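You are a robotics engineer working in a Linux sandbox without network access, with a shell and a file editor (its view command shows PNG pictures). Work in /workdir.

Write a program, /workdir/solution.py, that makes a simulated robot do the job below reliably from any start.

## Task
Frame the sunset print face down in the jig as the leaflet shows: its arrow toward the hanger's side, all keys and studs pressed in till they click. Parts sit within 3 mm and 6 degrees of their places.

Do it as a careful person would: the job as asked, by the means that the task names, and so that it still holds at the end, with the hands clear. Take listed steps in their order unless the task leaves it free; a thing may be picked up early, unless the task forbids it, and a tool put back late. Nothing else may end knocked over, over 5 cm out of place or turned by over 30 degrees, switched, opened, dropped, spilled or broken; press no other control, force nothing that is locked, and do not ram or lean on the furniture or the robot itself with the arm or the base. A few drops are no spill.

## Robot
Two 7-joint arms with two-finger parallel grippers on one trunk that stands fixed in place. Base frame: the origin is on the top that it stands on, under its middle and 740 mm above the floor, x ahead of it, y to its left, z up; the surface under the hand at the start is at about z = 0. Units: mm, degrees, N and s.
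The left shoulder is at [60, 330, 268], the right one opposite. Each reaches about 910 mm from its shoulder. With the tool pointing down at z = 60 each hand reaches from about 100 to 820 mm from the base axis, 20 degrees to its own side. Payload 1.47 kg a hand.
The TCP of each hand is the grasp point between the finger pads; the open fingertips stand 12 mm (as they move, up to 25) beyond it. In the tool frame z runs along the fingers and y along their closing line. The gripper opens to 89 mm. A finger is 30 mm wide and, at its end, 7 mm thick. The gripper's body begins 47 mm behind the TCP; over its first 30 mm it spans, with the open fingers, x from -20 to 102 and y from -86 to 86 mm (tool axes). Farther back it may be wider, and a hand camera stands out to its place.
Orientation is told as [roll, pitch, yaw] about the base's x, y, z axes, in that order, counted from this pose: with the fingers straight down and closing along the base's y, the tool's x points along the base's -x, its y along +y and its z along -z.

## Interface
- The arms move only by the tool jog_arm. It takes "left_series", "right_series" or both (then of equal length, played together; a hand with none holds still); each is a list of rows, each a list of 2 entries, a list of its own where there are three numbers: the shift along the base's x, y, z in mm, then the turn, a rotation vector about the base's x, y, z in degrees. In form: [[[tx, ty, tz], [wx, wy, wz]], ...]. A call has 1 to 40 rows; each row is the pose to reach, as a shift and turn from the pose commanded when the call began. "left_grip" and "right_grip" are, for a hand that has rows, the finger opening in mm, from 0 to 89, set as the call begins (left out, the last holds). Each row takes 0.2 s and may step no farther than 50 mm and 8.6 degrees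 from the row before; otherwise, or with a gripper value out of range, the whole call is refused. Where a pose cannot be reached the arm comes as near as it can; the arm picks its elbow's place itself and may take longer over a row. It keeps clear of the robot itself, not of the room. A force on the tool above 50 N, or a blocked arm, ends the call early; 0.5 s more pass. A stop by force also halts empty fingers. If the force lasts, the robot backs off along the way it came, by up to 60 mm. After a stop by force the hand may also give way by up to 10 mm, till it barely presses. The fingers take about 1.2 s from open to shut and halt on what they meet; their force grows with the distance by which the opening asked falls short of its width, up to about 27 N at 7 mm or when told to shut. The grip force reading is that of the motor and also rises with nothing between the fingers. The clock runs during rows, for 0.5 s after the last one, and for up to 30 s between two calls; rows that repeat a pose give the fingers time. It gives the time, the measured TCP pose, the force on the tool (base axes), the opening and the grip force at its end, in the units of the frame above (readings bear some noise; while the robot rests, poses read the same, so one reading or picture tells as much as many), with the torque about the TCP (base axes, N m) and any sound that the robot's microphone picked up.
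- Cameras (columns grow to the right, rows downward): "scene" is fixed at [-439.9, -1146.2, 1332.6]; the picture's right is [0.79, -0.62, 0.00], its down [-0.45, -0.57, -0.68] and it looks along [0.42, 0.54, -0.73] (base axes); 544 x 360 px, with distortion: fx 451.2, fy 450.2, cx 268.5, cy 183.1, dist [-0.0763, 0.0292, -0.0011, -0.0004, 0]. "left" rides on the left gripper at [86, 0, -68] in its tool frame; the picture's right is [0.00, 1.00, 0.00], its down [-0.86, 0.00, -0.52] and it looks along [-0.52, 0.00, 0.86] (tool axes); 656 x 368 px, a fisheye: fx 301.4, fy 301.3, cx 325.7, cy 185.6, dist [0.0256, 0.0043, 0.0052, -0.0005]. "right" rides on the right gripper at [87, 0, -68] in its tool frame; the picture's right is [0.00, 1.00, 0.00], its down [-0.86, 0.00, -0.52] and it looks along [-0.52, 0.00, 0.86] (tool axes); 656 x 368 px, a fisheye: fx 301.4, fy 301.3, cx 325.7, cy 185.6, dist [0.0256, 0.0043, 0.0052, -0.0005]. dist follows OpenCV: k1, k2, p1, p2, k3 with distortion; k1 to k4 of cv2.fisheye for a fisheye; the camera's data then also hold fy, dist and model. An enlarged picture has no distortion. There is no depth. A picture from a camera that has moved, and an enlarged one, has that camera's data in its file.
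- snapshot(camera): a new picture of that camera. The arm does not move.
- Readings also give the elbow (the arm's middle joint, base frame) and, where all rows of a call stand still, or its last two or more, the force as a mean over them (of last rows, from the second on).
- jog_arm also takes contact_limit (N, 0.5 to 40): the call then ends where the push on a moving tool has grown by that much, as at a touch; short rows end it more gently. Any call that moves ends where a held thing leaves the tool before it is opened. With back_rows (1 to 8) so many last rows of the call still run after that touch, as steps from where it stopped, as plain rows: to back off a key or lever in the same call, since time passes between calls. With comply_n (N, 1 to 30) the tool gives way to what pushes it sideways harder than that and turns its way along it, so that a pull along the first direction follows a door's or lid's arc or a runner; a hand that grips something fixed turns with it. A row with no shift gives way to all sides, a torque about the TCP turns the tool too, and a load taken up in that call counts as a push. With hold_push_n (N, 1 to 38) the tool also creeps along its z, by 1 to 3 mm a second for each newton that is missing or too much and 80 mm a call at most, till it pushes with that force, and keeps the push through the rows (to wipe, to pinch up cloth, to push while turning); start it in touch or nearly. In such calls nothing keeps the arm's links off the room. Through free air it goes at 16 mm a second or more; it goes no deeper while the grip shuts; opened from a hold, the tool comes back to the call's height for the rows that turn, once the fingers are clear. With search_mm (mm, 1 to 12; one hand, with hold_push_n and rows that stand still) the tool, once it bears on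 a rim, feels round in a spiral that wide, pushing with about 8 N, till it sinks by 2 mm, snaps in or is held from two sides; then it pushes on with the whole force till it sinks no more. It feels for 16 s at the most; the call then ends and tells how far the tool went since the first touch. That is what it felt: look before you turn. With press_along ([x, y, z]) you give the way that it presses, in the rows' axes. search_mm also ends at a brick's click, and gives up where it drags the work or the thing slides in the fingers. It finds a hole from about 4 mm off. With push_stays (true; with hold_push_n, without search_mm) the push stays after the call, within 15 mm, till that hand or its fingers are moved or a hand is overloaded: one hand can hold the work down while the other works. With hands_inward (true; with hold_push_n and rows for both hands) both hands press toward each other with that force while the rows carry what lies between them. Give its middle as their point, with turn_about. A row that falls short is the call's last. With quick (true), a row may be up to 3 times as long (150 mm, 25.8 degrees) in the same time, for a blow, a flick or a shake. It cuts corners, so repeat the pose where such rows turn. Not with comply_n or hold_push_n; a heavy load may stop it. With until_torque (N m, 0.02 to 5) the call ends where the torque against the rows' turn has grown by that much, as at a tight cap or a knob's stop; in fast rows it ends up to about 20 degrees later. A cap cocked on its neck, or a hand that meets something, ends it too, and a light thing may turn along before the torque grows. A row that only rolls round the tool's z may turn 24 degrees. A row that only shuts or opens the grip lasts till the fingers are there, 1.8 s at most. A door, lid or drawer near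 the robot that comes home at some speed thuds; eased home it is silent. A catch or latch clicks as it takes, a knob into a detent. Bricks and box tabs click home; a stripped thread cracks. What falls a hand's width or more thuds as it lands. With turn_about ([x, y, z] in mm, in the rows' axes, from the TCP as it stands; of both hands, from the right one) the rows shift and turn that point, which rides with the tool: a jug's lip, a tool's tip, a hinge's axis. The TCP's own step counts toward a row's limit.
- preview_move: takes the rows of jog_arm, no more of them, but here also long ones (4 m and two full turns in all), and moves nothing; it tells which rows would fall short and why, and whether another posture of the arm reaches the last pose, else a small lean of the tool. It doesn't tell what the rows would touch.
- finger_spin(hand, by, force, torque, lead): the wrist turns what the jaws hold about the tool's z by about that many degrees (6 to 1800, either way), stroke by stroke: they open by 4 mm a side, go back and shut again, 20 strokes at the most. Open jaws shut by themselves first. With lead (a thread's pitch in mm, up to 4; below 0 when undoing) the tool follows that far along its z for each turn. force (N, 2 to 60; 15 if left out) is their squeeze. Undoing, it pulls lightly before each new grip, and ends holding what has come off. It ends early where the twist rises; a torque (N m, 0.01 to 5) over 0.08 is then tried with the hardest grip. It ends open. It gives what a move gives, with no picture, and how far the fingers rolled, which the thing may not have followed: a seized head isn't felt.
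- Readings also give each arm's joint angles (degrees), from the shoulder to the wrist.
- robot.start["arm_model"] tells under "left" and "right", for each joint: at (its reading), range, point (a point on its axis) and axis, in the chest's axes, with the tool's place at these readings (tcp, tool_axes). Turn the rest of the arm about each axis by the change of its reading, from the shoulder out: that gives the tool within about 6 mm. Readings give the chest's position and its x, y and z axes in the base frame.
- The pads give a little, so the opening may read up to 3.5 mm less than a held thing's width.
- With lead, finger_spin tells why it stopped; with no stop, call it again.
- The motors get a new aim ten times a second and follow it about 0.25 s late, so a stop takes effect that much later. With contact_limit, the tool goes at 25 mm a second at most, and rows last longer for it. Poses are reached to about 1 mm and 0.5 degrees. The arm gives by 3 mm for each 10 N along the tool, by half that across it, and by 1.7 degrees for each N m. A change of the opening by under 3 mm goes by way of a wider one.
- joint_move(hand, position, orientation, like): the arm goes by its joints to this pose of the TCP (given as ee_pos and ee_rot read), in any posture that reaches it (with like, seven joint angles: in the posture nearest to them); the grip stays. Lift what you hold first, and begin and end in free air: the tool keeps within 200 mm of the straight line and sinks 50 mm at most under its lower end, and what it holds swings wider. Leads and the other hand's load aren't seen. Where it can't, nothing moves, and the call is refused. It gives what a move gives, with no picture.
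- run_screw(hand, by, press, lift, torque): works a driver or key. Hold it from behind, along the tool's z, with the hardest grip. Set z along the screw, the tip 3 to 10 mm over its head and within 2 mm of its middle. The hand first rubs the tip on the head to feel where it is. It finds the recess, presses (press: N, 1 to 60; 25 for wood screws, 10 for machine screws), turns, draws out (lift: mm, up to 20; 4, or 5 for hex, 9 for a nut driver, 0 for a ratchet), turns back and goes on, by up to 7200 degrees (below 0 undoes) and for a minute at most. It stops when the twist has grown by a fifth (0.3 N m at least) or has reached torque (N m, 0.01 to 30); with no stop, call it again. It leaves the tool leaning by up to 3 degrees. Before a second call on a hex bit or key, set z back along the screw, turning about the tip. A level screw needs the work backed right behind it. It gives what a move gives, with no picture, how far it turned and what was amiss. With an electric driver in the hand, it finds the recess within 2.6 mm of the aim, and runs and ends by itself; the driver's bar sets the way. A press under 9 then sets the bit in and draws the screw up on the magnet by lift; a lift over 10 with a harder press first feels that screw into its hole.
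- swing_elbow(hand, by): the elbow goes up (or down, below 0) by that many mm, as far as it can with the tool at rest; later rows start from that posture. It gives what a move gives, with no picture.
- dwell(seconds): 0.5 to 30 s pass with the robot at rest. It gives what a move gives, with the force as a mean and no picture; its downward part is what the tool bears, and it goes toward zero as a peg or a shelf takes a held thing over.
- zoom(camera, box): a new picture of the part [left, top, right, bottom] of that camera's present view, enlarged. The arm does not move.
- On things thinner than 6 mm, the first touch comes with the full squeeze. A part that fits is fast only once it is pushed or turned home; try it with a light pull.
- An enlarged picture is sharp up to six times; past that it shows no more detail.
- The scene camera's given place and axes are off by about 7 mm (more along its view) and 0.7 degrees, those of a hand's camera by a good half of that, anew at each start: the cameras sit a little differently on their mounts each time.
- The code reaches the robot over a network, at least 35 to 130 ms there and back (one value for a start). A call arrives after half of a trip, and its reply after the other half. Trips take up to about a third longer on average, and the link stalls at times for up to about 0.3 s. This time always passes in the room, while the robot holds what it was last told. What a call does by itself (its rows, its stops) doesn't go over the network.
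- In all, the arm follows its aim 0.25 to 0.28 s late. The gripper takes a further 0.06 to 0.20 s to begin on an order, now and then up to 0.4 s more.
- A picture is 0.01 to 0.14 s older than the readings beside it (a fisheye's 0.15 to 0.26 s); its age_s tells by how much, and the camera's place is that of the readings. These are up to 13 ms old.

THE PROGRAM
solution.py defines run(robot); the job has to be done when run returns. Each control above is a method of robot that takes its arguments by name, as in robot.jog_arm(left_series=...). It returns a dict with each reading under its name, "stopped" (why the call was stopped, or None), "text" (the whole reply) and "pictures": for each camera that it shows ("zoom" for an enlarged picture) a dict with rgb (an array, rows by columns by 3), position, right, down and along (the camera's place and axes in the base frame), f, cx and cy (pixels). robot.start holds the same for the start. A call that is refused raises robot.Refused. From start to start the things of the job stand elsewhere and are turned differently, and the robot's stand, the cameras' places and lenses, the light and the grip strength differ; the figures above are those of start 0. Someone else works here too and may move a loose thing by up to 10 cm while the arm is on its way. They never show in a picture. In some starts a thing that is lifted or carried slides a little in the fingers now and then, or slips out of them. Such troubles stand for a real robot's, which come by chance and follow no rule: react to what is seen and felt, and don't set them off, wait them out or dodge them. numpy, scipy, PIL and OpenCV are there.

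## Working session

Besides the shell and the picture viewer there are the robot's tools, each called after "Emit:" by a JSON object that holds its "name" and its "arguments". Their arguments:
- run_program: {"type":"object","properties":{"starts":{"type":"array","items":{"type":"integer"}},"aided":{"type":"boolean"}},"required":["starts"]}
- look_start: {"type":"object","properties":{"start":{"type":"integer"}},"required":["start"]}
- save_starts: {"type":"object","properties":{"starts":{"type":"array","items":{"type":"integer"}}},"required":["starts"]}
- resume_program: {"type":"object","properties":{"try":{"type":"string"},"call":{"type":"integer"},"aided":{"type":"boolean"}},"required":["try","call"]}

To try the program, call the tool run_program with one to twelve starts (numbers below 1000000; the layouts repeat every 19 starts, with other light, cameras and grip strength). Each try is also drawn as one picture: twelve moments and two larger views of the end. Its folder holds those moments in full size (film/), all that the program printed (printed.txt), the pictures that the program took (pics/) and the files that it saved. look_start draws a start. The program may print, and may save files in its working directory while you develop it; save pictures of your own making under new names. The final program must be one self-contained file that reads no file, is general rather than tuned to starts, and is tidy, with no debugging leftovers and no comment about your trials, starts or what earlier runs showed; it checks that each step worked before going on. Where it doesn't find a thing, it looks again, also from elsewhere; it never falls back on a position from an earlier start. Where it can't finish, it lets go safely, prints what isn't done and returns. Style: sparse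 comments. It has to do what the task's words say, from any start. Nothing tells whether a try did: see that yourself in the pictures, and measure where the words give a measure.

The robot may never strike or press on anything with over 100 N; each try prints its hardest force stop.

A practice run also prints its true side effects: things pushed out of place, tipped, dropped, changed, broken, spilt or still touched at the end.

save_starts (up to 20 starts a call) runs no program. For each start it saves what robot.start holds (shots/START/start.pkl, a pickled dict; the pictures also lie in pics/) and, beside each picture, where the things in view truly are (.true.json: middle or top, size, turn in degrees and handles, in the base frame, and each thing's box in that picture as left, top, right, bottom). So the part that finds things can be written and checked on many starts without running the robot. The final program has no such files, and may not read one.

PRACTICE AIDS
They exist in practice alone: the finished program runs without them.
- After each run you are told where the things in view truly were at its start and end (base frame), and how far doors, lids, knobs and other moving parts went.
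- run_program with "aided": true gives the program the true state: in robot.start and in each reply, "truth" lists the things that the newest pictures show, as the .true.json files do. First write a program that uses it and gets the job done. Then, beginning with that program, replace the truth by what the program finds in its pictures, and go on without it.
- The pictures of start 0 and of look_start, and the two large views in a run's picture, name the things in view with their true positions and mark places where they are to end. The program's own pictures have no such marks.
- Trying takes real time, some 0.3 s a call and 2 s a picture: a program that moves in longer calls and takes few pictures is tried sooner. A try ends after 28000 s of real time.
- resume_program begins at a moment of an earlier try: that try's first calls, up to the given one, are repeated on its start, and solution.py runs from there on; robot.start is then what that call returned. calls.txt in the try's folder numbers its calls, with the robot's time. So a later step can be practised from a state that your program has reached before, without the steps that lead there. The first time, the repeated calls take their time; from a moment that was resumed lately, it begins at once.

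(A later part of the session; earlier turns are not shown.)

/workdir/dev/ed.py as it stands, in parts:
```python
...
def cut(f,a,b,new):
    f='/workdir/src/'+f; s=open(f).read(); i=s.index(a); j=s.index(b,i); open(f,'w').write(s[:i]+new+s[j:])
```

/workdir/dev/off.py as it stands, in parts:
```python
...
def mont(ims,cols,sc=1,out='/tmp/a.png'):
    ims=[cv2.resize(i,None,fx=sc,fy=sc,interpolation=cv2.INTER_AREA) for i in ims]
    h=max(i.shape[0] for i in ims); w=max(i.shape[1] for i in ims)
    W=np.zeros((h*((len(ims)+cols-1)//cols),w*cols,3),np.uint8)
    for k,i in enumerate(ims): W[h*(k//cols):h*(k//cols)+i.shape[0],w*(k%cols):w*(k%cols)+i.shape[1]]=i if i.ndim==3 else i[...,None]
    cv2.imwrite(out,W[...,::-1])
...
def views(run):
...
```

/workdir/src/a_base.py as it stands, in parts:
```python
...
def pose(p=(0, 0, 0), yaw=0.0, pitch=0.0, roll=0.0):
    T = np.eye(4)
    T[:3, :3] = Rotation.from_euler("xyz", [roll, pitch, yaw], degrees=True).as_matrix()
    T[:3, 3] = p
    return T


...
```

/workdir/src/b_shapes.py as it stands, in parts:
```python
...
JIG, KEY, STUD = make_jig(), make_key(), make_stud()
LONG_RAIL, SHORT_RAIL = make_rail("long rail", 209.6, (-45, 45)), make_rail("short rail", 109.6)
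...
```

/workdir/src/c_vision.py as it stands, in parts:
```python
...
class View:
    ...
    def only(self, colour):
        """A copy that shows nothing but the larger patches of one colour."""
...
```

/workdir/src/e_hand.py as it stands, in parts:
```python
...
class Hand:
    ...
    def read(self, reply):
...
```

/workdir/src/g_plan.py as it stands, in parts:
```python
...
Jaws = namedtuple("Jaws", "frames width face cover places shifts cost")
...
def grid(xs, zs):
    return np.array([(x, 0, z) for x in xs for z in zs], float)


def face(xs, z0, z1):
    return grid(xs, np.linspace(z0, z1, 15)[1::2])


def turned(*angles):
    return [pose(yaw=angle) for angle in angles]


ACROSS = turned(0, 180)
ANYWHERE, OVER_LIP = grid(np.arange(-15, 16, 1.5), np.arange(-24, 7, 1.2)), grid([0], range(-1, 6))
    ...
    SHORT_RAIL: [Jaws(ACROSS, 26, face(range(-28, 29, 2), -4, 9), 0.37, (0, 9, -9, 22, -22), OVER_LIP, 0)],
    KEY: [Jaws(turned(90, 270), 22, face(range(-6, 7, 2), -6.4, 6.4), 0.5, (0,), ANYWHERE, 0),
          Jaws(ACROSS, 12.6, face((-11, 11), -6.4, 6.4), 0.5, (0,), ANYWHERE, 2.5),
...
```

```bash
cd /workdir; cat src/d_find.py; cat dev/off.py
```

```text
# ---------------------------------------------------------------- finding things

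def patch(colour, z, *outlines):
    """Points on a shape that have a colour."""
    points = []
    for outline in map(np.float32, outlines):
        low, high = outline.min(0), outline.max(0)
        step = max(2.0, np.sqrt(np.prod(high - low) / 1500))
        points += [(x, y, z) for x in np.arange(low[0], high[0], step) for y in np.arange(low[1], high[1], step)
                   if cv2.pointPolygonTest(outline, (float(x), float(y)), True) > 1]
    return colour, np.array(points, float)


def mirrored(*outlines):
    return [np.array(o) * (x, y) for o in outlines for x in (1, -1) for y in (1, -1)]


PATCHES = {
    JIG: [patch("red", 7, *mirrored(rectangle(105.5, 117.5, 27.5, 67.5), rectangle(77.5, 105.5, 55.5, 67.5)))],
    LONG_RAIL: [patch("walnut", 9, [(-105, -13), (105, -13), (79, 13), (-79, 13)])],
    SHORT_RAIL: [patch("walnut", 9, [(-55, -13), (55, -13), (29, 13), (-29, 13)])],
    MOUNT: [patch("cream", 0, *mirrored(rectangle(0, 78, 17, 28), rectangle(67, 78, 0, 17))),
            patch("cream", 0, rectangle(67, 78, -17, 17), rectangle(-78, -67, -17, 17))],
    PRINT: [patch("white", 0, rectangle(-78, -46, -28, 28), rectangle(60, 78, -28, 28),
                  rectangle(-20, 60, 12, 28), rectangle(-20, 60, -28, -12)), patch("red", 0, ARROW)],
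    BACKING: [patch("board", 0, rectangle(-78, 78, -28, 9), rectangle(-78, -25, 9, 28), rectangle(25, 78, 9, 28)),
              patch("brass", 2, rectangle(-22, 22, 12, 21))],
    PANE: [("glass", along(edges, 1.0)[0] - (0, 0, 1)) for edges in (PANE.edges[:4], PANE.edges[1:4:2])],
}
CHART = np.dstack(np.meshgrid(np.arange(-40, 700, 2.0), np.arange(-580, 700, 2.0), indexing="ij"))


def learn_grey(hand, views):
    """Takes the bluest large surface ahead of the robot, the mat, as this camera's grey."""
    points = prism(CHART[110:270:3, 120:460:3].reshape(-1, 2), MAT_TOP)
    tints = np.vstack([sample(v.tint, v.pixels(points)[None])[0][v.shows(points)] for v in views])
    warmth = tints.sum(1)
    hand.grey = np.median(tints[warmth < np.percentile(warmth, 8) + 0.05], axis=0)


class Chart:
    """Views as seen from above on one level."""

    def __init__(self, views, z, others):
        points = np.dstack([CHART, np.full(CHART.shape[:2], z)])
        coarse = points[::3, ::3]
        self.views, self.pixels = views, [view.pixels(points) for view in views]
        seen = [np.float32(view.shows(coarse.reshape(-1, 3), others)).reshape(coarse.shape[:2]) for view in views]
        self.seen = np.array([cv2.resize(s, CHART.shape[1::-1]) > 0.99 for s in seen])

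    def of(self, image_of):
        images = [sample(image_of(view), uv) for view, uv in zip(self.views, self.pixels)]
        return np.float32((self.seen * images).sum(0) / np.maximum(self.seen.sum(0), 1))


def stamp(points, yaw, half):
    image = np.zeros((2 * half + 1,) * 2, np.float32)
    cells = np.round(apply(pose(yaw=yaw), points)[:, :2] / 2).astype(int) + half
    image[cells[:, 0], cells[:, 1]] = 1
    return image


def best_spots(score_at, yaws, count, z):
    scores = [score_at(yaw) for yaw in yaws]
    top, which = np.max(scores, axis=0), np.argmax(scores, axis=0)
    spots = []
    for _ in range(count):
        i, j = np.unravel_index(top.argmax(), top.shape)
        if top[i, j] > 0.15:
            spots.append(pose((*CHART[i, j], z), yaws[which[i, j]]))
        cv2.circle(top, (int(j), int(i)), 10, -1, -1)
    return spots


def colour_spots(shape, chart, z, count):
    """Poses at which the colours look most like the shape."""
    maps = [chart.of(lambda view, c=colour: view.mask(c)) for colour, _ in PATCHES[shape]]

    def score_at(yaw):
        score = 0
        for colours, (_, points) in zip(maps, PATCHES[shape]):
            inside = cv2.morphologyEx(stamp(points, yaw, int(shape.radius / 2) + 8), cv2.MORPH_CLOSE, np.ones((2, 2)))
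            ring = cv2.dilate(inside, np.ones((13, 13))) - cv2.dilate(inside, np.ones((7, 7)))
            kernel = (inside / inside.sum() - 0.6 * ring / ring.sum()) / len(maps)
            score = score + cv2.filter2D(colours, -1, kernel, borderType=cv2.BORDER_CONSTANT)
        return score

    return best_spots(score_at, range(0, 360, 4), count, z)


def find_mat(views):
    grey = Chart(views, MAT_TOP, [(STAND, pose())]).of(lambda view: view.mask("mat")) > 0.5
    grey = cv2.morphologyEx(cv2.morphologyEx(np.uint8(grey), cv2.MORPH_CLOSE, np.ones((3, 3))), cv2.MORPH_OPEN, np.ones((5, 5)))
    blobs = sorted(cv2.findContours(grey, cv2.RETR_EXTERNAL, cv2.CHAIN_APPROX_NONE)[0], key=cv2.contourArea)
    if not blobs:
        raise Trouble("the mat was not seen")
    corners = cv2.boxPoints(cv2.minAreaRect(np.float32(CHART[blobs[-1][:, 0, 1], blobs[-1][:, 0, 0]])))
    T = pose((*corners.mean(0), 0), (heading(corners[1] - corners[0]) + 45) % 90 - 45)
    spare = (175, 350) - apply(inv(T), prism(corners, 0)).max(0)[:2]
    T, share = seek(MAT, [T] + [T @ pose((*spare * corner, 0)) for corner in CORNERS], views, 0.6, reach=12)
    if share < 0.2:
        raise Trouble("the mat was not seen")
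    return T


def find_jig(views, others):
    for guess in colour_spots(JIG, Chart(views, JIG_TOP + 7, others), JIG_TOP, 3):
        T, share = fit(JIG, guess, views, reach=6, others=others)
        if share > 0.2 and coloured(JIG, T, views) > 0.5:
            return T
    raise Trouble("the jig was not seen")


def coloured(shape, T, views, others=()):
    """The share of the shape's seen surface that has its colour; glass shows it only from the side."""
    shares = [1.0]
    for colour, points in PATCHES[shape]:
        points = apply(T, points[::3])
        hits = np.concatenate([sample(v.mask(colour), v.pixels(points)[None])[0][v.shows(points, others)] for v in views])
        shares.append(hits.mean() * (2 if shape is PANE else 1) if len(hits) > 5 else 0.0)
    return min(shares)


def silhouette(view, things, corner, size, zoom=1.0):
    image = np.zeros(size, np.uint8)
    for shape, T in things:
        for solid in shape.solids:
            uv = np.clip((view.pixels(apply(T, solid.corners)) - corner) * zoom, -3000, 3000)
            cv2.fillConvexPoly(image, cv2.convexHull(np.int32(uv * 16)), 1, shift=4)
    return image > 0


class Glint:
    """The brass that one view shows round a point."""

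    def __init__(self, view, point):
        self.view = view
        self.zoom = 2.5 / view.scale(point)
        self.corner = view.pixels(point) - 60 / self.zoom
        uv = np.dstack(np.meshgrid(np.arange(120), np.arange(120))) / self.zoom + self.corner
        self.open = ~self.drawn(view.blockers) & ((uv > 0) & (uv < np.array(view.rgb.shape[1::-1]) - 1)).all(2)
        brass = cv2.morphologyEx(np.uint8(sample(view.mask("brass"), uv) > 0.5), cv2.MORPH_OPEN, np.ones((2, 2)))
        blobs = cv2.findContours(brass, cv2.RETR_EXTERNAL, cv2.CHAIN_APPROX_SIMPLE)[0]
        blobs = [b for b in blobs if cv2.pointPolygonTest(b, (60, 60), True) > -20]
        self.brass = (cv2.drawContours(brass * 0, blobs, -1, 1, -1) > 0) & self.open

    def drawn(self, things):
        return silhouette(self.view, things, self.corner, (120, 120), self.zoom)

    def overlap(self, shape, T):
        drawn = self.drawn([(shape, T)]) & self.open
        return (drawn & self.brass).sum() / max((drawn | self.brass).sum(), 1)

    def offset(self, shape, T):
        """Pixels from the shape's silhouette to the brass."""
        drawn = self.drawn([(shape, T)]) & self.open
        if not drawn.any() or not self.brass.any():
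            return np.zeros(2)
        return (np.argwhere(self.brass).mean(0) - np.argwhere(drawn).mean(0))[::-1] / self.zoom

    def centred(self, shape, T):
        uv = self.view.pixels(T[:3, 3]) + self.offset(shape, T)
        return shifted(T, self.view.on_level(uv, T[2, 3]) - T[:3, 3])


def brass_spots(view):
    """Pixels in the middle of brass blobs of about a key's or stud's size."""
    brass = cv2.morphologyEx(np.uint8(view.mask("brass")), cv2.MORPH_OPEN, np.ones((3, 3)))
    spots = []
    for blob in cv2.findContours(brass, cv2.RETR_EXTERNAL, cv2.CHAIN_APPROX_NONE)[0]:
        inside = np.float32(np.argwhere(cv2.drawContours(brass * 0, [blob], -1, 1, -1))[:, ::-1])
        area = len(inside) / view.scale(view.on_level(inside.mean(0), 15)) ** 2
        if blob.min() < 2 or (blob.max((0, 1)) > np.array(brass.shape[::-1]) - 3).any():
            continue
        if 120 < area < 680:
            spots.append(inside.mean(0))
        elif 680 <= area < 1300:
            side = (inside - inside.mean(0)) @ np.linalg.eigh(np.cov(inside.T))[1][:, 1] > 0
            spots += [inside[side].mean(0), inside[~side].mean(0)]
    return spots


RESTING = ([(KEY, pose(yaw=a, pitch=p, roll=r)) for a in range(0, 180, 15) for p, r in ((0, 0), (0, 90), (90, 0))]
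           + [(STUD, pose()), (STUD, pose(pitch=180))] + [(STUD, pose(yaw=a, pitch=90)) for a in range(0, 360, 20)])
LEANING = ([(KEY, pose(yaw=a, pitch=p, roll=r)) for a in range(0, 180, 20) for p in (-40, -20, 0, 20, 40)
            for r in range(-80, 100, 20)]
           + [(STUD, pose(yaw=a, pitch=p)) for a in range(0, 360, 24) for p in (25, 50, 70, 115, 145)])


def resting_on(shape, T, z):
    return raised(T, z - apply(T, shape.corners)[:, 2].min())


def fit_brass(shape, guess, glints, slack, others=(), reach=1.5):
    """Fits a key or stud; the score counts both its edges and its silhouette."""
    T, share = fit(shape, guess, [g.view for g in glints], slack, reach, others)
    overlap = np.mean([g.overlap(shape, T) for g in glints])
    return 0.5 * share + 0.5 * np.clip((overlap - 0.65) / 0.28, -1, 1), shape, T


def identify_brass(view, uv, views, ground, others=()):
    """Score, shape and pose of the key or stud at a pixel. ground gives the height of what lies under a point."""
    floor = ground(view.on_level(uv, 15))
    floor = ground(view.on_level(uv, floor + 9))
    point = view.on_level(uv, floor + 9)
    floors = {round(float(ground(point + (x, y, 0)))) for x in (-14, 0, 14) for y in (-14, 0, 14)}
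    views = [view] + [v for v in views if v is not view and v.shows(point + block(-9, 9, -9, 9, 0, 5), others).all()]
    glints = [Glint(v, point) for v in views[:3]]

    def best(guesses, count, slack):
        guesses = [(shape, glints[0].centred(shape, T)) for shape, T in guesses]
        guesses.sort(key=lambda g: -sum(glint.overlap(*g) for glint in glints))
        return max((fit_brass(*g, glints, slack, others) for g in guesses[:count]), key=lambda f: f[0])

    found = best([(s, resting_on(s, shifted(T, point), z)) for s, T in RESTING for z in floors], 5, LYING)
    if found[0] < (0.85 if len(floors) > 1 else 0.6):
        leaning = best([(s, resting_on(s, shifted(T, point), min(floors))) for s, T in LEANING], 8, (5, 5, 2, 15, 15, 15))
        if leaning[0] > found[0] + 0.08:
            return leaning
    return found


import sys,glob,pickle,types,os
os.chdir('/workdir')
for _f in sorted(glob.glob('src/*.py')): exec(compile(open(_f).read(),_f,'exec'))
np.set_printoptions(precision=2,suppress=True,linewidth=170)
def load(s):
    d=pickle.load(open(sorted(glob.glob(f'runs/00[67]_start{s}/views.pkl'))[-1],'rb'))
    H={k:types.SimpleNamespace(mount=d['mount'][k],side=k) for k in('left','right')}
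    V=[]
    for v in d['V']:
        p=dict(v['pic']); p['rgb']=cv2.imdecode(p['rgb'],1); h=H[v['side']]; h.tool=v['tool']; h.opening=v['opening']
        w=View(p,h); w.tag=v['tag']; w.raw=p['rgb']; V.append(w)
    return H,V,d['truth']
def calib(H,V,tr,verbose=False):
    t=[t for t in tr if t['name']=='framing jig'][0]; out={}
    for k,h in H.items():
        m0=h.mount; h.mount,J,q=calibrate(h,pose((*t['centre'][:2],21),t['yaw']),[v for v in V if v.hand is h and v.tag in('jig','survey') and v.shows(apply(pose((*t['centre'][:2],22),t['yaw']),prism(rectangle(-110,110,-60,60),7))).sum()>=2])
        out[k]=J
        if verbose: print(k[0],between(np.eye(4),inv(m0)@h.mount),between(pose((*t['centre'][:2],21),t['yaw']),J),round(q,2))
    return out
def draw(v,things,im=None,others=(),col=(0,255,0)):
    im=np.uint8(v.rgb).copy() if im is None else im
    for shape,T in things:
        p,_=shape.outline(apply(inv(T),v.camera[:3,3])); p=apply(T,p)
        if len(p):
            for u in v.pixels(p[v.shows(p,others)]): cv2.circle(im,tuple(int(c) for c in np.round(u*16)),16,col,-1,cv2.LINE_AA,4)
    return im
def mont(ims,cols,sc=1,out='/tmp/a.png'):
    ims=[cv2.resize(i,None,fx=sc,fy=sc,interpolation=cv2.INTER_AREA) for i in ims]
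    h=max(i.shape[0] for i in ims); w=max(i.shape[1] for i in ims)
    W=np.zeros((h*((len(ims)+cols-1)//cols),w*cols,3),np.uint8)
    for k,i in enumerate(ims): W[h*(k//cols):h*(k//cols)+i.shape[0],w*(k%cols):w*(k%cols)+i.shape[1]]=i if i.ndim==3 else i[...,None]
    cv2.imwrite(out,W[...,::-1])
def ortho(v,T,x0,x1,y0,y1,z,res):
    X,Y=np.meshgrid(np.arange(x0,x1,1/res),np.arange(y1,y0,-1/res))
    return np.uint8(sample(v.rgb,v.pixels(apply(T,np.dstack([X,Y,X*0+z])))))
def yawof(T): return heading(T[:3,0])
STARTS=[0,2,3,4,5,6,8,9,11,12,17]
def full(s):
    H,V,tr=load(s); f=f'/tmp/cal{s}.pk'
    if not os.path.exists(f): J=calib(H,V,tr); pickle.dump((J,{k:h.mount for k,h in H.items()}),open(f,'wb'))
    J,m=pickle.load(open(f,'rb'))
    for k in H: H[k].mount=m[k]
    sv=[v for v in V if v.tag=='survey']
    for h in H.values(): learn_grey(h,[v for v in sv if v.hand is h])
    return H,V,tr,J,sv
def views(run):
    d=sorted(glob.glob(f'runs/{run}*'))[-1] if not os.path.isdir(f'runs/{run}') else f'runs/{run}'
    V=[]; f=open(d+'/views.pk','rb')
    while True:
        try: v=pickle.load(f)
        except EOFError: break
        V.append(v)
    class L:
        def __len__(s): return len(V)
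        def __getitem__(s,i):
            v=V[i]; p=dict(v['pic']); p['rgb']=cv2.imdecode(p['rgb'],1)
            w=View(p,types.SimpleNamespace(mount=v['mount'],side=v['side'],tool=v['tool'],opening=v['opening'],grey=v['grey'])); w.raw=p['rgb']; w.pic=p; return w
    return L()
def P(T): return np.r_[T[:3,3],Rotation.from_matrix(T[:3,:3]).as_euler('xyz',degrees=True)[::-1]]
def fake(side):
    h=Hand.__new__(Hand); h.side=side; h.sign=1 if side=='left' else -1; h.shoulder=np.array([60.,330*h.sign,0]); h.aim=pose((400,0,100),180)@DOWN; h.wrist=0; return h
def bench_of(run):
    SH={s.name:s for s in SLOTS}; f=f'/tmp/bench_{run}.pk'
    if not os.path.exists(f):
        V=views(run); sv=[V[i] for i in range(8)]; fin={}
        import re
        side=None
        for l in open(f'runs/{run}/log.txt'):
            m=re.match(r'   #\d+ t\d+ ([lr]) ',l)
            if m: side={'l':'left','r':'right'}[m[1]]
            m=re.match(r'=calibrate -> \[\[(.*?)\]',l)
            if m: p=np.array(m[1].split(),float); fin[side]=pose(p[:3],*p[3:])
        for v in sv:
            g=next(V[i].hand for i in range(8,16,4) if V[i].hand.side==v.hand.side); v.hand.mount=fin[v.hand.side]; v.hand.grey=g.grey
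        b=Bench(sv); b.review(sv); pickle.dump((b.mat,b.jig,[(t.shape.name,t.T,t.sure) for t in b.loose]),open(f,'wb'))
    M,J,L=pickle.load(open(f,'rb'))
    b=Bench.__new__(Bench); b.mat=M; b.jig=J; b.fitted=[]; b.loose=[Thing(SH[n],T,u) for n,T,u in L]; return b
```

```bash
cd /workdir; for f in runs/0{08,09,10,11,12,13,14,15,16,17,18,19,20}*/log.txt; do awk -v f=$f '/^PICK/{p=$0; n=0} /^   #/{l=$0; n++} /Slip a part slipped/{split(f,a,"/"); print a[2], substr(p,1,42), "n="n, substr(l,1,120)}' $f; done 2>/dev/null | sed 's/{[^}]*}//; s/F\[.*//' | awk '!s[$0]++' | cut -c1-170; ls runs | cut -c1-3 | uniq -c | tr '\n' ' '
```

```text
017_start113 PICK <pane [303. 314.9 18.9 -90. -0. 0. ]  n=22    #394 t658 r n18 d[ 107.9 -247.2   26.4]  -> [405.6,81.7,84.4] [0.2,1.5,-89.9] 
017_start95 PICK <long rail [205.2 -84.5 17.9 -89.9 0. n=16    #82 t163 r n22 d[198.6   0.4  23.6]  -> [205.0,-84.9,62.5] [0.0,0.2,-89.8] 
018_start113 PICK <mount [478.8 314.9 20. -90.1 -0. 0.  n=18    #412 t666 l n18 d[ -66.5 -247.3   26.6]  -> [437.8,162.5,82.9] [-0.2,-3.9,88.9] 
018_start117 PICK <short rail [442.8 -76.7 18.2 -0. -0. n=14    #118 t238 l n13 d[-29.4 100.4  18.7]  -> [415.4,16.8,85.7] [-0.2,0.1,-179.9] 
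018_start119 PICK <long rail [ 277.7 -176.2 14.5 73.3 - n=18    #94 t213 l n24 d[176.3 392.5  21.5]  -> [453.5,214.8,79.7] [0.1,0.2,90.1] 
018_start119 PICK <key [ 435.8 -111.2 15.4 130.6 0. -0. n=14    #290 t576 r n22 d[ 14.7 237.6  21.8]  -> [449.7,118.5,84.5] [-0.3,0.1,-48.6] 
018_start119 PICK <stud [188. 63.3 23. 0.4 0. 0. ] s1 f n=13    #520 t996 l n6 d[ 0.  0. 20.]  -> [186.4,64.8,65.6] [0.1,0.1,90.0] 
018_start119 PICK <stud [146.8 169.1 14. 1.7 0. 0. ] s1 n=14    #630 t1198 l n25 d[230.    0.5  29.9]  -> [263.1,169.4,88.9] [0.0,-8.7,141.9] 
019_start114 PICK <mount [422.4 -28.5 42.3 -90.1 1.1 2. n=13    #524 t1000 r n1 d[0. 0. 0.]  -> [421.3,-27.1,66.9] [2.4,1.1,-90.1] 
019_start127 PICK <backing [405.5 132. 43.6 -92.2 1.1 - n=13    #886 t1595 l n6 d[ 0.  0. 20.]  -> [407.7,189.8,82.1] [2.7,7.7,88.5] 
019_start142 PICK <mount [368.3 85.8 41.7 -90.4 0.9 2.1 n=10    #514 t922 l n1 d[0. 0. 0.]  -> [365.0,85.3,65.0] [-1.8,-1.2,89.8] 
019_start144 PICK <stud [ 276.1 100.6 20. -177.9 90. -1 n=15    #824 t1411 r n18 d[  37.  -255.     0.9]  -> [319.8,-154.5,59.7] [0.1,21.5,179.9] 
020_start148 PICK <pane [303.3 364.6 18.9 -90. -0. 0.1] n=22    #516 t954 l n21 d[  93.  -105.6   10.2]  -> [371.1,282.6,76.0] [0.1,8.6,-152.9] 
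020_start151 PICK <short rail [ 441.9 -196.5 18. 0.3 -0 n=18    #158 t352 r n15 d[-30.3 170.6  17.9]  -> [411.7,-37.4,82.8] [0.2,-0.1,-179.7] 
020_start151 PICK <short rail [ 436.4 -165. 18. 0.2 -0. n=16    #181 t396 r n14 d[-23.6 139.   17.4]  -> [419.7,-71.9,85.6] [-0.2,0.0,-179.4] 
020_start152 PICK <short rail [ 529.2 -435.6 16.1 -158. n=16    #595 t1106 r n21 d[-111.3  236.2   26.1]  -> [495.7,-354.7,85.0] [7.8,7.0,69.0] 
020_start152 PICK <key [ 33.4 -204.8 6.4 38.3 0. 0. ] s n=25    #760 t1373 r n30 d[339.5  31.3  30.2]  -> [290.3,-182.6,84.9] [0.0,-18.0,-126.7] 
      1 002       1 003       1 004       3 005       1 006      10 007       2 008       2 009       2 010       1 011       4 012       3 013       1 014       4 015       2 016      12 017       9 018       8 019       8 020       1 021      10 022 
```

```bash
cd /workdir; n=$(grep -n DROP runs/022_start139/log.txt | tail -1 | cut -d: -f1); tail -n +$n runs/022_start139/log.txt | grep -v '^   #' | cut -c1-170 | head -30; echo; n=$(grep -n DROP runs/022_start151/log.txt | tail -1 | cut -d: -f1); tail -n +$n runs/022_start151/log.txt | grep -v '^   #' | cut -c1-170 | head -30; ls runs/022_start139; cat src/c_vision.py
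```

```text
DROP pane edge [389. -22.  42.  -1.   0.  -0.] 490
!! step Slip let go
RECOVER
LOOK_ROUND [388.8 -23. 63.2]
=fit jig [v40 v41] [ 0.7   0.3   0.03 -0.   -0.   -0.11] 0.89
=recheck <short rail [441.7 -77. 18.1 -0.2 -0. -0. ] s1 f0> [v41 v40] -> [0.90 [441.99 -76.9 18.07 -0.05 -0.02 -0.02]]
=recheck <key [303.9 232.3 15.4 61.3 -0. 0. ] s1 f0> [v41] -> [0.84 [304.89 232.73 15.4 62.14 -0. 0. ]]
=recheck <stud [ 403.5 -116.2 23. -1.1 0. 0. ] s1 f0> [v41 v40] -> [0.67 [ 403.82 -115.84 23. -1.11 0. 0. ]]
=recheck <stud [ 271.8 -163. 23. -6.4 0. 0. ] s1 f0> [v40] -> [0.75 [ 272.37 -163.29 23. -6.42 -0. 0. ]]
=recheck <key [296.7 61.3 15.4 1.7 0. 0. ] s1 f0> [v41 v40] -> [0.83 [297.56 60.86 15.4 0.86 0. 0. ]]
=recheck <key [294.8 -31.8 15.4 177.9 -0. -0. ] s1 f0> [v41 v40] -> [0.77 [295.39 -31.78 15.41 178.25 -0. -0. ]]
=recheck <key [121.1 16. 6.4 149. -0. 0. ] s1 f0> [v40] -> [0.82 [121.09 15.66 6.4 150.62 -0. 0. ]]
=review [v40 v41] -> []
SURVEY
=fit jig [v42 v43 v44 v45 v46 v47 v48 v49] [ 3.59  0.89  0.01 -0.02  0.    2.02] 0.87
=review [v42 v43 v44 v45 v46 v47 v48 v49] -> [<backing [390.7 364.9 20.9 -90. -0. 0. ] s1 f0> <print [214.7 364.9 19.8 -90.1 -0. 0. ] s1 f0> <mount [478.7 364.9 19.9 -90.
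SURVEY
=fit jig [v50 v51 v52 v53 v54 v55 v56 v57] [ 1.62  2.92 -0.   -0.04 -0.    1.93] 0.96
=review [v50 v51 v52 v53 v54 v55 v56 v57] -> [<backing [391.2 364.8 20.9 -90.1 -0. 0. ] s1 f0> <print [215.1 365.1 19.8 -90.1 -0. 0. ] s1 f0> <mount [479.1 364.6 19.9 -90
SURVEY
=fit jig [v58 v59 v60 v61 v62 v63 v64 v65] [ 1.5   1.16 -0.   -0.01 -0.01  1.95] 0.99
=review [v58 v59 v60 v61 v62 v63 v64 v65] -> [<backing [390.7 365.1 20.9 -90. -0. 0. ] s1 f0> <print [214.6 365.3 19.8 -90. -0. 0. ] s1 f0> <mount [479.4 364.8 19.9 -90.2
SURVEY
=fit jig [v66 v67 v68 v69 v70 v71 v72 v73] [ 1.76  0.79 -0.01 -0.   -0.01 -1.97] 0.84
=review [v66 v67 v68 v69 v70 v71 v72 v73] -> [<backing [390.8 365.1 20.9 -90.1 -0. 0. ] s0 f0> <print [214.7 365. 19.8 -90.1 -0. 0. ] s1 f0> <mount [478.9 365.1 19.9 -90.
SURVEY
=fit jig [v74 v75 v76 v77 v78 v79 v80 v81] [ 1.67  3.11 -0.03  0.   -0.01  1.96] 0.90
=review [v74 v75 v76 v77 v78 v79 v80 v81] -> [<backing [391.1 365.4 20.9 -90.1 -0. 0. ] s1 f0> <print [214.8 365.7 19.8 -90. -0. 0. ] s1 f0> <mount [479.1 365.2 19.9 -90.
SURVEY
!! survey Lost it was not found on the table

DROP pane edge [428. -73.  44.  -4.  -0.   0.] 407
!! step Slip let go
RECOVER
LOOK_ROUND [429.1 -74.8 65.8]
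=fit jig [v36 v37] [ 0.15  0.2  -0.    0.   -0.   -0.08] 0.97
=recheck <long rail [177. 22.7 17.8 180. 0. 0. ] s1 f0> [v37] -> [0.87 [177.47 23.43 17.82 179.93 0.03 0.02]]
=recheck <short rail [ 442.4 -196.7 18.1 0.1 -0. -0. ] s1 f0> [v37 v36] -> [0.90 [ 442.01 -196.63 18.13 0.09 -0.04 -0.02]]
=recheck <short rail [ 442.1 -126.9 18.1 0.2 -0. -0. ] s1 f0> [v37 v36] -> [0.93 [ 442.07 -126.66 18.08 0.08 -0.04 -0.01]]
=recheck <stud [ 420.4 -239.8 23. -0.1 -0. -0. ] s1 f0> [v37] -> [0.79 [ 419.97 -239.67 23. -0.14 -0. -0. ]]
=recheck <key [ 272.4 -196.1 15.4 27.1 0. 0. ] s1 f0> [v37] -> [0.83 [ 272.18 -195.51 15.4 28.68 0. 0. ]]
=recheck <stud [ 294.6 -312.1 14. 1.7 -0. 0. ] s1 f0> [v37] -> [0.75 [ 294.06 -311.64 14. 1.67 0. 0. ]]
=recheck <key [ 154.5 -256.3 6.2 65.1 0. 90. ] s0 f0> [v37] -> [0.86 [ 154.43 -255.67 6.2 65.92 0. 90. ]]
=review [v36 v37] -> [<pane [177.3 -69.3 19.4 83.8 -3.2 -27.2] s0 f0>]
INSPECT <pane [177.3 -69.3 19.4 83.8 -3.2 -27.2] s0 f0>
=recheck <long rail [177. 22.7 17.8 180. 0. 0. ] s1 f0> [v38 v39] -> [0.78 [177.07 22.9 17.81 179.95 0.03 0.01]]
=recheck <long rail [ 116.7 -139.5 13.7 139.8 3.3 -3.3] s0 f0> [v39 v38] -> [0.81 [ 116.66 -139.16 13.71 139.74 3.29 -3.34]]
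=review [v38 v39] -> []
!! inspect Trouble the pane is not where it was
RECOVER
LOOK_ROUND [181.2 -74.8 143.3]
=fit jig [v40] [ 0.29 -0.27 -0.   -0.01  0.   -0.14] 0.98
=recheck <backing [391.1 314.9 20.9 -90. -0. 0. ] s1 f0> [v40] -> [0.85 [390.98 314.34 20.93 -90.01 -0.01 0.04]]
=recheck <mount [478.8 314.8 20. -90. -0. 0. ] s1 f0> [v40] -> [0.73 [478.55 314.3 19.97 -90.04 -0.02 0.04]]
=recheck <long rail [177. 22.7 17.8 180. 0. 0. ] s1 f0> [v41 v40] -> [0.82 [ 177.22 22.99 17.81 -180. 0.03 0.01]]
=recheck <long rail [ 116.7 -139.5 13.7 139.8 3.3 -3.3] s0 f0> [v41 v40] -> [0.98 [ 116.55 -139.12 13.67 139.72 3.29 -3.34]]
=recheck <short rail [ 442.1 -126.9 18.1 0.2 -0. -0. ] s1 f0> [v40] -> [0.98 [ 441.61 -127.21 18.09 -0.16 -0.04 -0.02]]
=recheck <key [ 272.4 -196.1 15.4 27.1 0. 0. ] s1 f0> [v41 v40] -> [0.84 [ 272.08 -195.97 15.4 27.98 0. 0. ]]
=review [v40 v41] -> []
SURVEY
=fit jig [v42 v43 v44 v45 v46 v47 v48 v49] [ 2.06  2.79  0.03 -0.03  0.01 -2.02] 0.91
calls.txt
film
film.png
log.txt
pics
printed.txt
solution.py
views.pk
# ---------------------------------------------------------------- fitting shapes to pictures

# Tests on log(R/G) and log(G/B), both counted from the mat's.
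COLOURS = {
    "mat": lambda r, y: (abs(r) < 0.04) & (abs(y) < 0.05),
    "white": lambda r, y: (abs(r - 0.08) < 0.045) & (abs(y - 0.02) < 0.05),
    "cream": lambda r, y: (abs(r - 0.11) < 0.045) & (abs(y - 0.13) < 0.055),
    "walnut": lambda r, y: (r > 0.16) & (r < 0.55) & (r - y > 0.03),
    "board": lambda r, y: (abs(r - 0.32) < 0.07) & (abs(r - y - 0.07) < 0.05),
    "brass": lambda r, y: (y - r > 0.19) & (y > 0.3) & (r > 0.04) & (r < 0.6),
    "red": lambda r, y: (r > 0.5) & (r - y > 0.36),
}


class View:
    """An enlarged picture of a hand's camera."""

    def __init__(self, picture, hand):
        self.rgb = cv2.GaussianBlur(np.float32(picture["rgb"]), (0, 0), 0.8)
        self.f, self.centre = picture["f"], np.array([picture["cx"], picture["cy"]])
        self.hand, self.tool, self.blockers = hand, hand.tool, fingers(hand.tool, hand.opening)
        self.tint = -np.diff(np.log(cv2.GaussianBlur(self.rgb, (0, 0), 1.0) + 4), axis=2)
        self.filtered = {}

    @property
    def camera(self):
        return self.tool @ self.hand.mount

    def pixels(self, points, camera=None):
        q = apply(inv(self.camera if camera is None else camera), points)
        return q[..., :2] / np.maximum(q[..., 2:], 1.0) * self.f + self.centre

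    def on_level(self, pixels, z):
        flat = (np.asarray(pixels, float) - self.centre) / self.f
        C = self.camera
        rays = flat @ C[:3, :2].T + C[:3, 2]
        return C[:3, 3] + rays * (z - C[2, 3]) / np.minimum(rays[..., 2:], -1e-3)

    def mask(self, colour):
        if colour == "glass":
            return cv2.dilate(np.float32(self.only(colour).rgb[..., 0] > 40), disc(7))
        red, yellow = np.moveaxis(self.tint - self.hand.grey, 2, 0)
        return np.float32(COLOURS[colour](red, yellow))

    def scale(self, point):
        """Pixels per mm at a point."""
        return self.f / max(apply(inv(self.camera), point)[2], 1.0)

    def shows(self, points, others=(), border=4):
        uv = self.pixels(points)
        seen = ((uv > border) & (uv < np.array(self.rgb.shape[1::-1]) - border - 1)).all(1)
        for shape, T in [*others, *self.blockers]:
            back = inv(T)
            seen &= ~shape.hides(apply(back, points), apply(back, self.camera[:3, 3]), 0.3 if shape is FINGER else -0.3)
        return seen

    def green_lines(self):
        """Thin green lines, which is how the edges of glass look."""
        level = cv2.GaussianBlur(np.sqrt(self.rgb + 8), (0, 0), 0.8)
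        green, warm = (cv2.morphologyEx(level @ np.float32(mix), cv2.MORPH_TOPHAT, disc(15)) for mix in ((-0.4, 1, -0.6), (1, 0, -1)))
        return (green > 1.6 * np.percentile(green, 80)) & (cv2.dilate(warm, disc(3)) < 0.5)

    def only(self, colour):
        """A copy that shows nothing but the larger patches of one colour."""
        if colour not in self.filtered:
            patches = np.uint8(self.green_lines() if colour == "glass" else self.mask(colour))
            _, labels, boxes, _ = cv2.connectedComponentsWithStats(patches)
            patches = np.float32(patches * (boxes[:, 2:4].max(1) > 25)[labels])
            self.filtered[colour] = copy.copy(self)
            self.filtered[colour].rgb = cv2.GaussianBlur(np.dstack([100 * patches] * 3), (0, 0), 0.8)
        return self.filtered[colour]


def disc(size):
    return cv2.getStructuringElement(cv2.MORPH_ELLIPSE, (size, size))


def camera_pose(picture):
    T = np.eye(4)
    T[:3] = np.column_stack([picture[k] for k in ("right", "down", "along", "position")])
    return T


def sample(image, uv):
    uv = np.float32(uv)
    return cv2.remap(image, uv[..., 0], uv[..., 1], cv2.INTER_LINEAR, borderMode=cv2.BORDER_REPLICATE)


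def find_edges(view, shape, T, reach, others=()):
    """Looks across each seen edge of the shape, up to reach mm, for the picture's edge."""
    points, ways = shape.outline(apply(inv(T), view.camera[:3, 3]))
    seen = view.shows(apply(T, points), others)
    points, ways = points[seen], ways[seen]
    if not len(points):
        return points, np.zeros((0, 2)), np.zeros(0), np.zeros(0)
    uv = view.pixels(apply(T, points))
    way = unit(view.pixels(apply(T, points + 0.1 * ways)) - uv)
    normal = way[:, ::-1] * (1, -1)
    scale = view.scale(T[:3, 3])
    span = max(2.5, reach * scale)
    steps = np.arange(-int(span) - 2, int(span) + 3, 0.5)
    line = uv[:, None] + normal[:, None] * steps[:, None]
    profile = np.mean([sample(view.rgb, line + way[:, None] * s * max(1.0, 0.3 * scale)) for s in range(-2, 3)], axis=0)
    profile = np.sqrt(profile + 8)
    profile = 2.5 * profile - 1.5 * profile.mean(2, keepdims=True)
    slope = norm(np.gradient(profile, axis=1), axis=2) * 2
    peak = (slope[:, 1:-1] >= slope[:, :-2]) & (slope[:, 1:-1] > slope[:, 2:])
    score = peak * slope[:, 1:-1] * np.exp(-(steps[1:-1] / span) ** 2)
    rows, best = np.arange(len(uv)), score.argmax(1) + 1
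    a, b, c = (slope[rows, best + k] for k in (-1, 0, 1))
    offset = steps[best] + 0.25 * np.clip((a - c) / np.minimum(a - 2 * b + c, -1e-6), -1, 1)
    weight = np.clip((b - 0.03) / 0.15, 0, 1) * (score.max(1) > 0)
    return points, normal, (uv * normal).sum(1) + offset, weight


def solve(misses, weights, tolerance, prior, x):
    """Robust Gauss-Newton on misses(x), counted in tolerances, beside the plain residuals prior(x)."""
    def slopes(f, value):
        return np.column_stack([(f(x + 1e-3 * e) - value) * 1e3 for e in np.eye(len(x))])

    r, p = misses(x), prior(x)
    J, P = slopes(misses, r), slopes(prior, p)
    step = np.zeros(len(x))
    for _ in range(5):
        w = 0.3 * weights / tolerance ** 2 / (1 + ((r + J @ step) / tolerance) ** 2) ** 2
        step = -np.linalg.solve(J.T @ (J * w[:, None]) + P.T @ P, J.T @ (w * r) + P.T @ p)
    return x + step


LYING = (20, 20, 0.05, 0.05, 0.05, 20)
FREE = (10, 10, 10, 20, 20, 20)


def fit(shape, guess, views, slack=LYING, reach=3.0, others=(), axes=np.eye(3)):
    """Fits a shape's edges to the views. slack: how far it may shift and turn from the guess, about axes.

    Gives the pose and the share of its seen edges that the pictures bear out."""
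    x = np.zeros(6)
    share = 0.0
    scales = [v.scale(guess[:3, 3]) for v in views]

    def moved(x):
        return nudged(guess, np.r_[axes @ x[:3], axes @ x[3:]])

    def misses(x):
        T = moved(x)
        return np.concatenate([(v.pixels(apply(T, p)) * n).sum(1) - d for v, (p, n, d, _) in zip(views, found)])

    for span in np.geomspace(reach, 0.4, 6 if reach > 1 else 3):
        found = [find_edges(v, shape, moved(x), span, others) for v in views]
        weights = np.concatenate([e[3] for e in found])
        if len(weights) < 10:
            return guess, 0.0
        scale = np.concatenate([np.full(len(e[3]), s) for e, s in zip(found, scales)])
        x = solve(misses, weights, np.maximum(1.2, 0.7 * span * scale), lambda x: x / slack, x)
        share = np.mean(weights * (np.abs(misses(x)) < np.maximum(1.0, 0.3 * scale)))
    return moved(x), share


def seek(shape, guesses, views, enough, **options):
    """The best fit from several guesses."""
    best = guesses[0], 0.0
    for guess in guesses:
        best = max(best, fit(shape, guess, views, **options), key=lambda found: found[1])
        if best[1] >= enough:
            break
    return best


def calibrate(hand, jig, views):
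    """Finds how the camera sits on the hand, and the jig's pose, from several views of the jig."""
    seen = []
    for view in views:
        offsets = sorted(itertools.product((0, -8, 8), (0, -8, 8), (0, -8, 8, -16, 16)), key=lambda d: norm(d[:2]))
        guesses = [shifted(jig, view.camera[:3, :3] @ d) for d in offsets]
        seen.append(seek(JIG, guesses, [view], 0.85, slack=(10, 10, 10, 0.7, 0.7, 5), reach=7)[0])

    def misses(x):
        mount, T = hand.mount @ nudged(np.eye(4), x[:6]), nudged(jig, x[6:])
        return np.concatenate([(v.pixels(apply(T, p), v.tool @ mount) * n).sum(1) - d
                               for v, (p, n, d, _) in zip(views, found)])

    x, slack = np.zeros(12), np.array([4, 4, 8, 0.5, 0.5, 0.5, 20, 20, 0.03, 0.02, 0.02, 10])
    found = [find_edges(v, JIG, T, 0.8) for v, T in zip(views, seen)]
    for tolerance in (60, 20, 8, 3, 1.5):
        x = solve(misses, np.concatenate([e[3] for e in found]), tolerance, lambda x: x / slack, x)
    return hand.mount @ nudged(np.eye(4), x[:6]), nudged(jig, x[6:]), np.mean(np.abs(misses(x)) < 1.2)
```

```bash
cd /workdir; cat > /tmp/p1.py <<'E'
exec(open('/workdir/dev/off.py').read())
ims=[]
for run,ids in (('022_start139',(40,41)),('022_start151',(36,37))):
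    V=views(run)
    for i in ids:
        v=V[i]; print(v.rgb.shape); ims+=[np.uint8(v.rgb),np.uint8(v.only('glass').rgb*2.5)]
mont(ims,4,0.55)
E
OMP_NUM_THREADS=1 python3 /tmp/p1.py
```

```text
(656, 656, 3)
(656, 656, 3)
(656, 656, 3)
(656, 656, 3)
```

View /tmp/a.png

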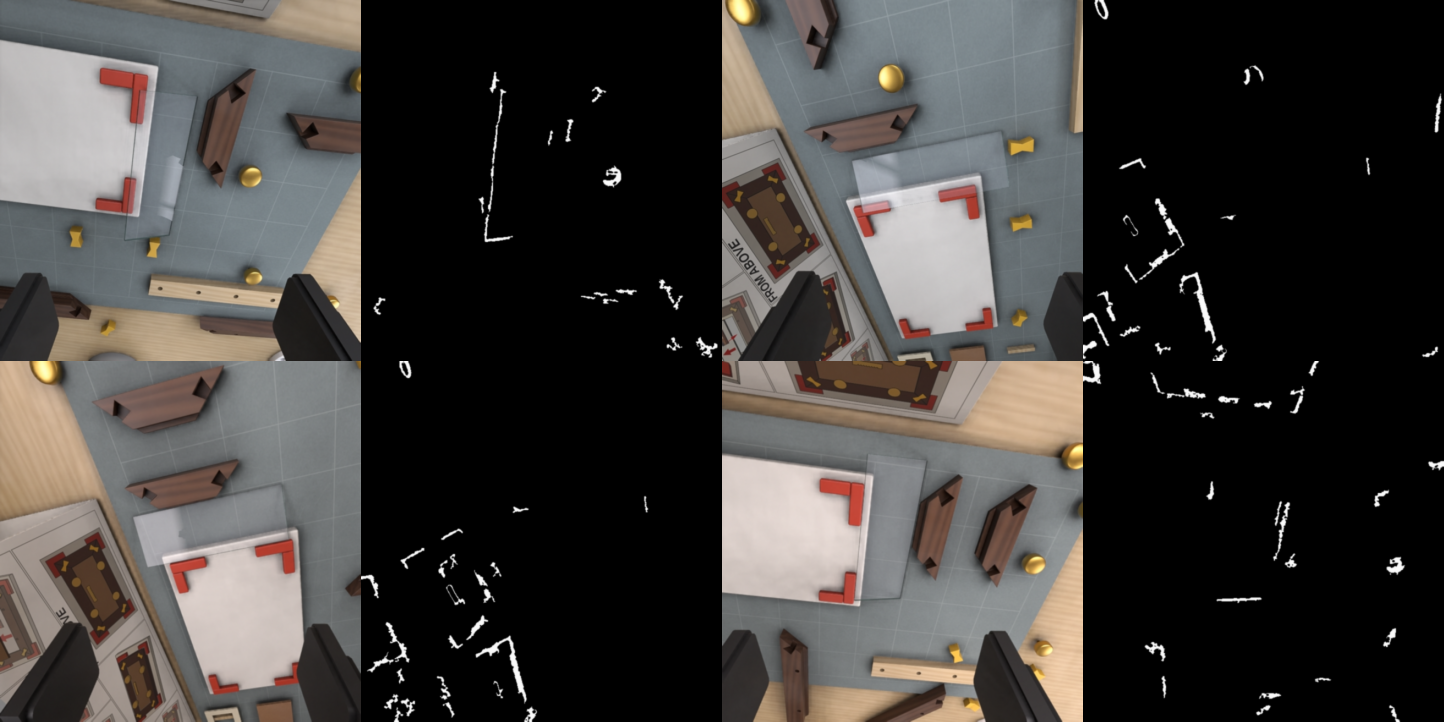

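```bash
cd /workdir; cp -r src /tmp/src_bak3; cat dev/ed.py dev/trace.py; cat > /tmp/e1.py <<'E'
exec(open('/workdir/dev/ed.py').read())
cut('g_plan.py','ACROSS = turned(0, 180)','    KEY: [Jaws(turned(90','''def rail_jaws(half, cover, places):
    """A rail may lie on its face, on its side or on its back."""
    return [Jaws([pose((0, y, 0), roll=-roll) @ T for T in ACROSS], width, face(range(-half, half + 1, 2), -4, 9),
                 cover, places, grid([0], range(-1, 6)), 0) for roll, y, width in ((0, 0, 26), (90, 0, 18), (180, 2.5, 31))]


ACROSS = turned(0, 180)
ANYWHERE = grid(np.arange(-15, 16, 1.5), np.arange(-24, 7, 1.2))
JAWS = {
    LONG_RAIL: rail_jaws(75, 0.14, (0, 18, -18, 36, -36, 52, -52)),
    SHORT_RAIL: rail_jaws(28, 0.37, (0, 9, -9, 22, -22)),
''')
E
```

```text
def sub(f,a,b):
    f='/workdir/src/'+f; s=open(f).read(); assert s.count(a)==1,(f,a,s.count(a)); open(f,'w').write(s.replace(a,b))
def cut(f,a,b,new):
    f='/workdir/src/'+f; s=open(f).read(); i=s.index(a); j=s.index(b,i); open(f,'w').write(s[:i]+new+s[j:])

def _d(x):
    if isinstance(x,Thing): return f"<{x.shape.name} {P(x.T).round(1)} s{int(x.sure)} f{x.failures}>"
    if isinstance(x,Shape): return x.name
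    if isinstance(x,Plan): return f"Plan(c{x.cost:.1f} {x.hand.side} w{x.width} m{x.margin} tip{apply(x.grip,(0,0,finger_reach(x.width))).round(1)} {_d(x.goal)} put{P(x.goal.T@x.grip@DOWN).round()})"
    if isinstance(x,Goal): return f"Goal({P(x.T).round(1)} {'mat' if x.slot is None else 'slot'})"
    if isinstance(x,View): return f"v{x.n}"
    if isinstance(x,np.ndarray): return str(P(x).round(2)) if x.shape==(4,4) else str(x.round(1)) if x.size<7 else '.'
    if isinstance(x,(list,tuple)): return '['+' '.join(map(_d,x))+']' if len(x)<18 and not any(isinstance(y,tuple) for y in x) else '.'
    if isinstance(x,(float,np.floating)): return f"{x:.2f}"
    return str(x) if isinstance(x,(int,bool,str)) else ''
def _trace(owner,name,before=True,after=False,nargs=9):
    f=owner[name] if isinstance(owner,dict) else getattr(owner,name)
    def g(*a,**k):
        if before: log(' '.join((name.upper()+' '+' '.join(map(_d,a[:nargs]))).split()))
        try: r=f(*a,**k)
        except Exception as e:
            if not getattr(e,'logged',0): log('!!',name,type(e).__name__,e); e.logged=1
            raise
        if after: log(' '.join((f" ={name} "+('' if before else ' '.join(map(_d,a[:nargs])))+' -> '+_d(r)).split()))
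        return r
    if isinstance(owner,dict): owner[name]=g
    else: setattr(owner,name,g)
for _n in 'survey look_round inspect pick put_down insert secure recover lower_load loosen'.split(): _trace(Job,_n,nargs=2)
_trace(Job,'step',False); _trace(Job,'calibrate',False)
_trace(Job,'choose_plan',False,True,0); _trace(Job,'in_fingers',False,True,2); _trace(Bench,'review',False,True,2)
_trace(globals(),'recheck',False,True,2); _trace(globals(),'calibrate',False,True,0)
_fit=fit
def fit(shape,guess,*a,**k):
    r=_fit(shape,guess,*a,**k)
    if shape in(JIG,FRAME) and 'others' in k: log('=fit',shape.name,_d(a[0]),between(guess,r[0]).round(2),_d(r[1]))
    return r
_run=run
def run(robot):
    r=_Robot(robot); t=_time.process_time(); _run(r); log('END',r.t,'cpu',round(_time.process_time()-t))

_step=Job.step
def _cap(s,shape):
    if s.robot.t>2200 or s.robot.n>1500: raise Lost('dev cap')
    return _step(s,shape)
Job.step=_cap
_pa=Job.push_along
def _push(s,way,rel):
    r=_pa(s,way,rel); log('=best_push',P(way[0]).round(),len(way),r); return r
Job.push_along=_push
```

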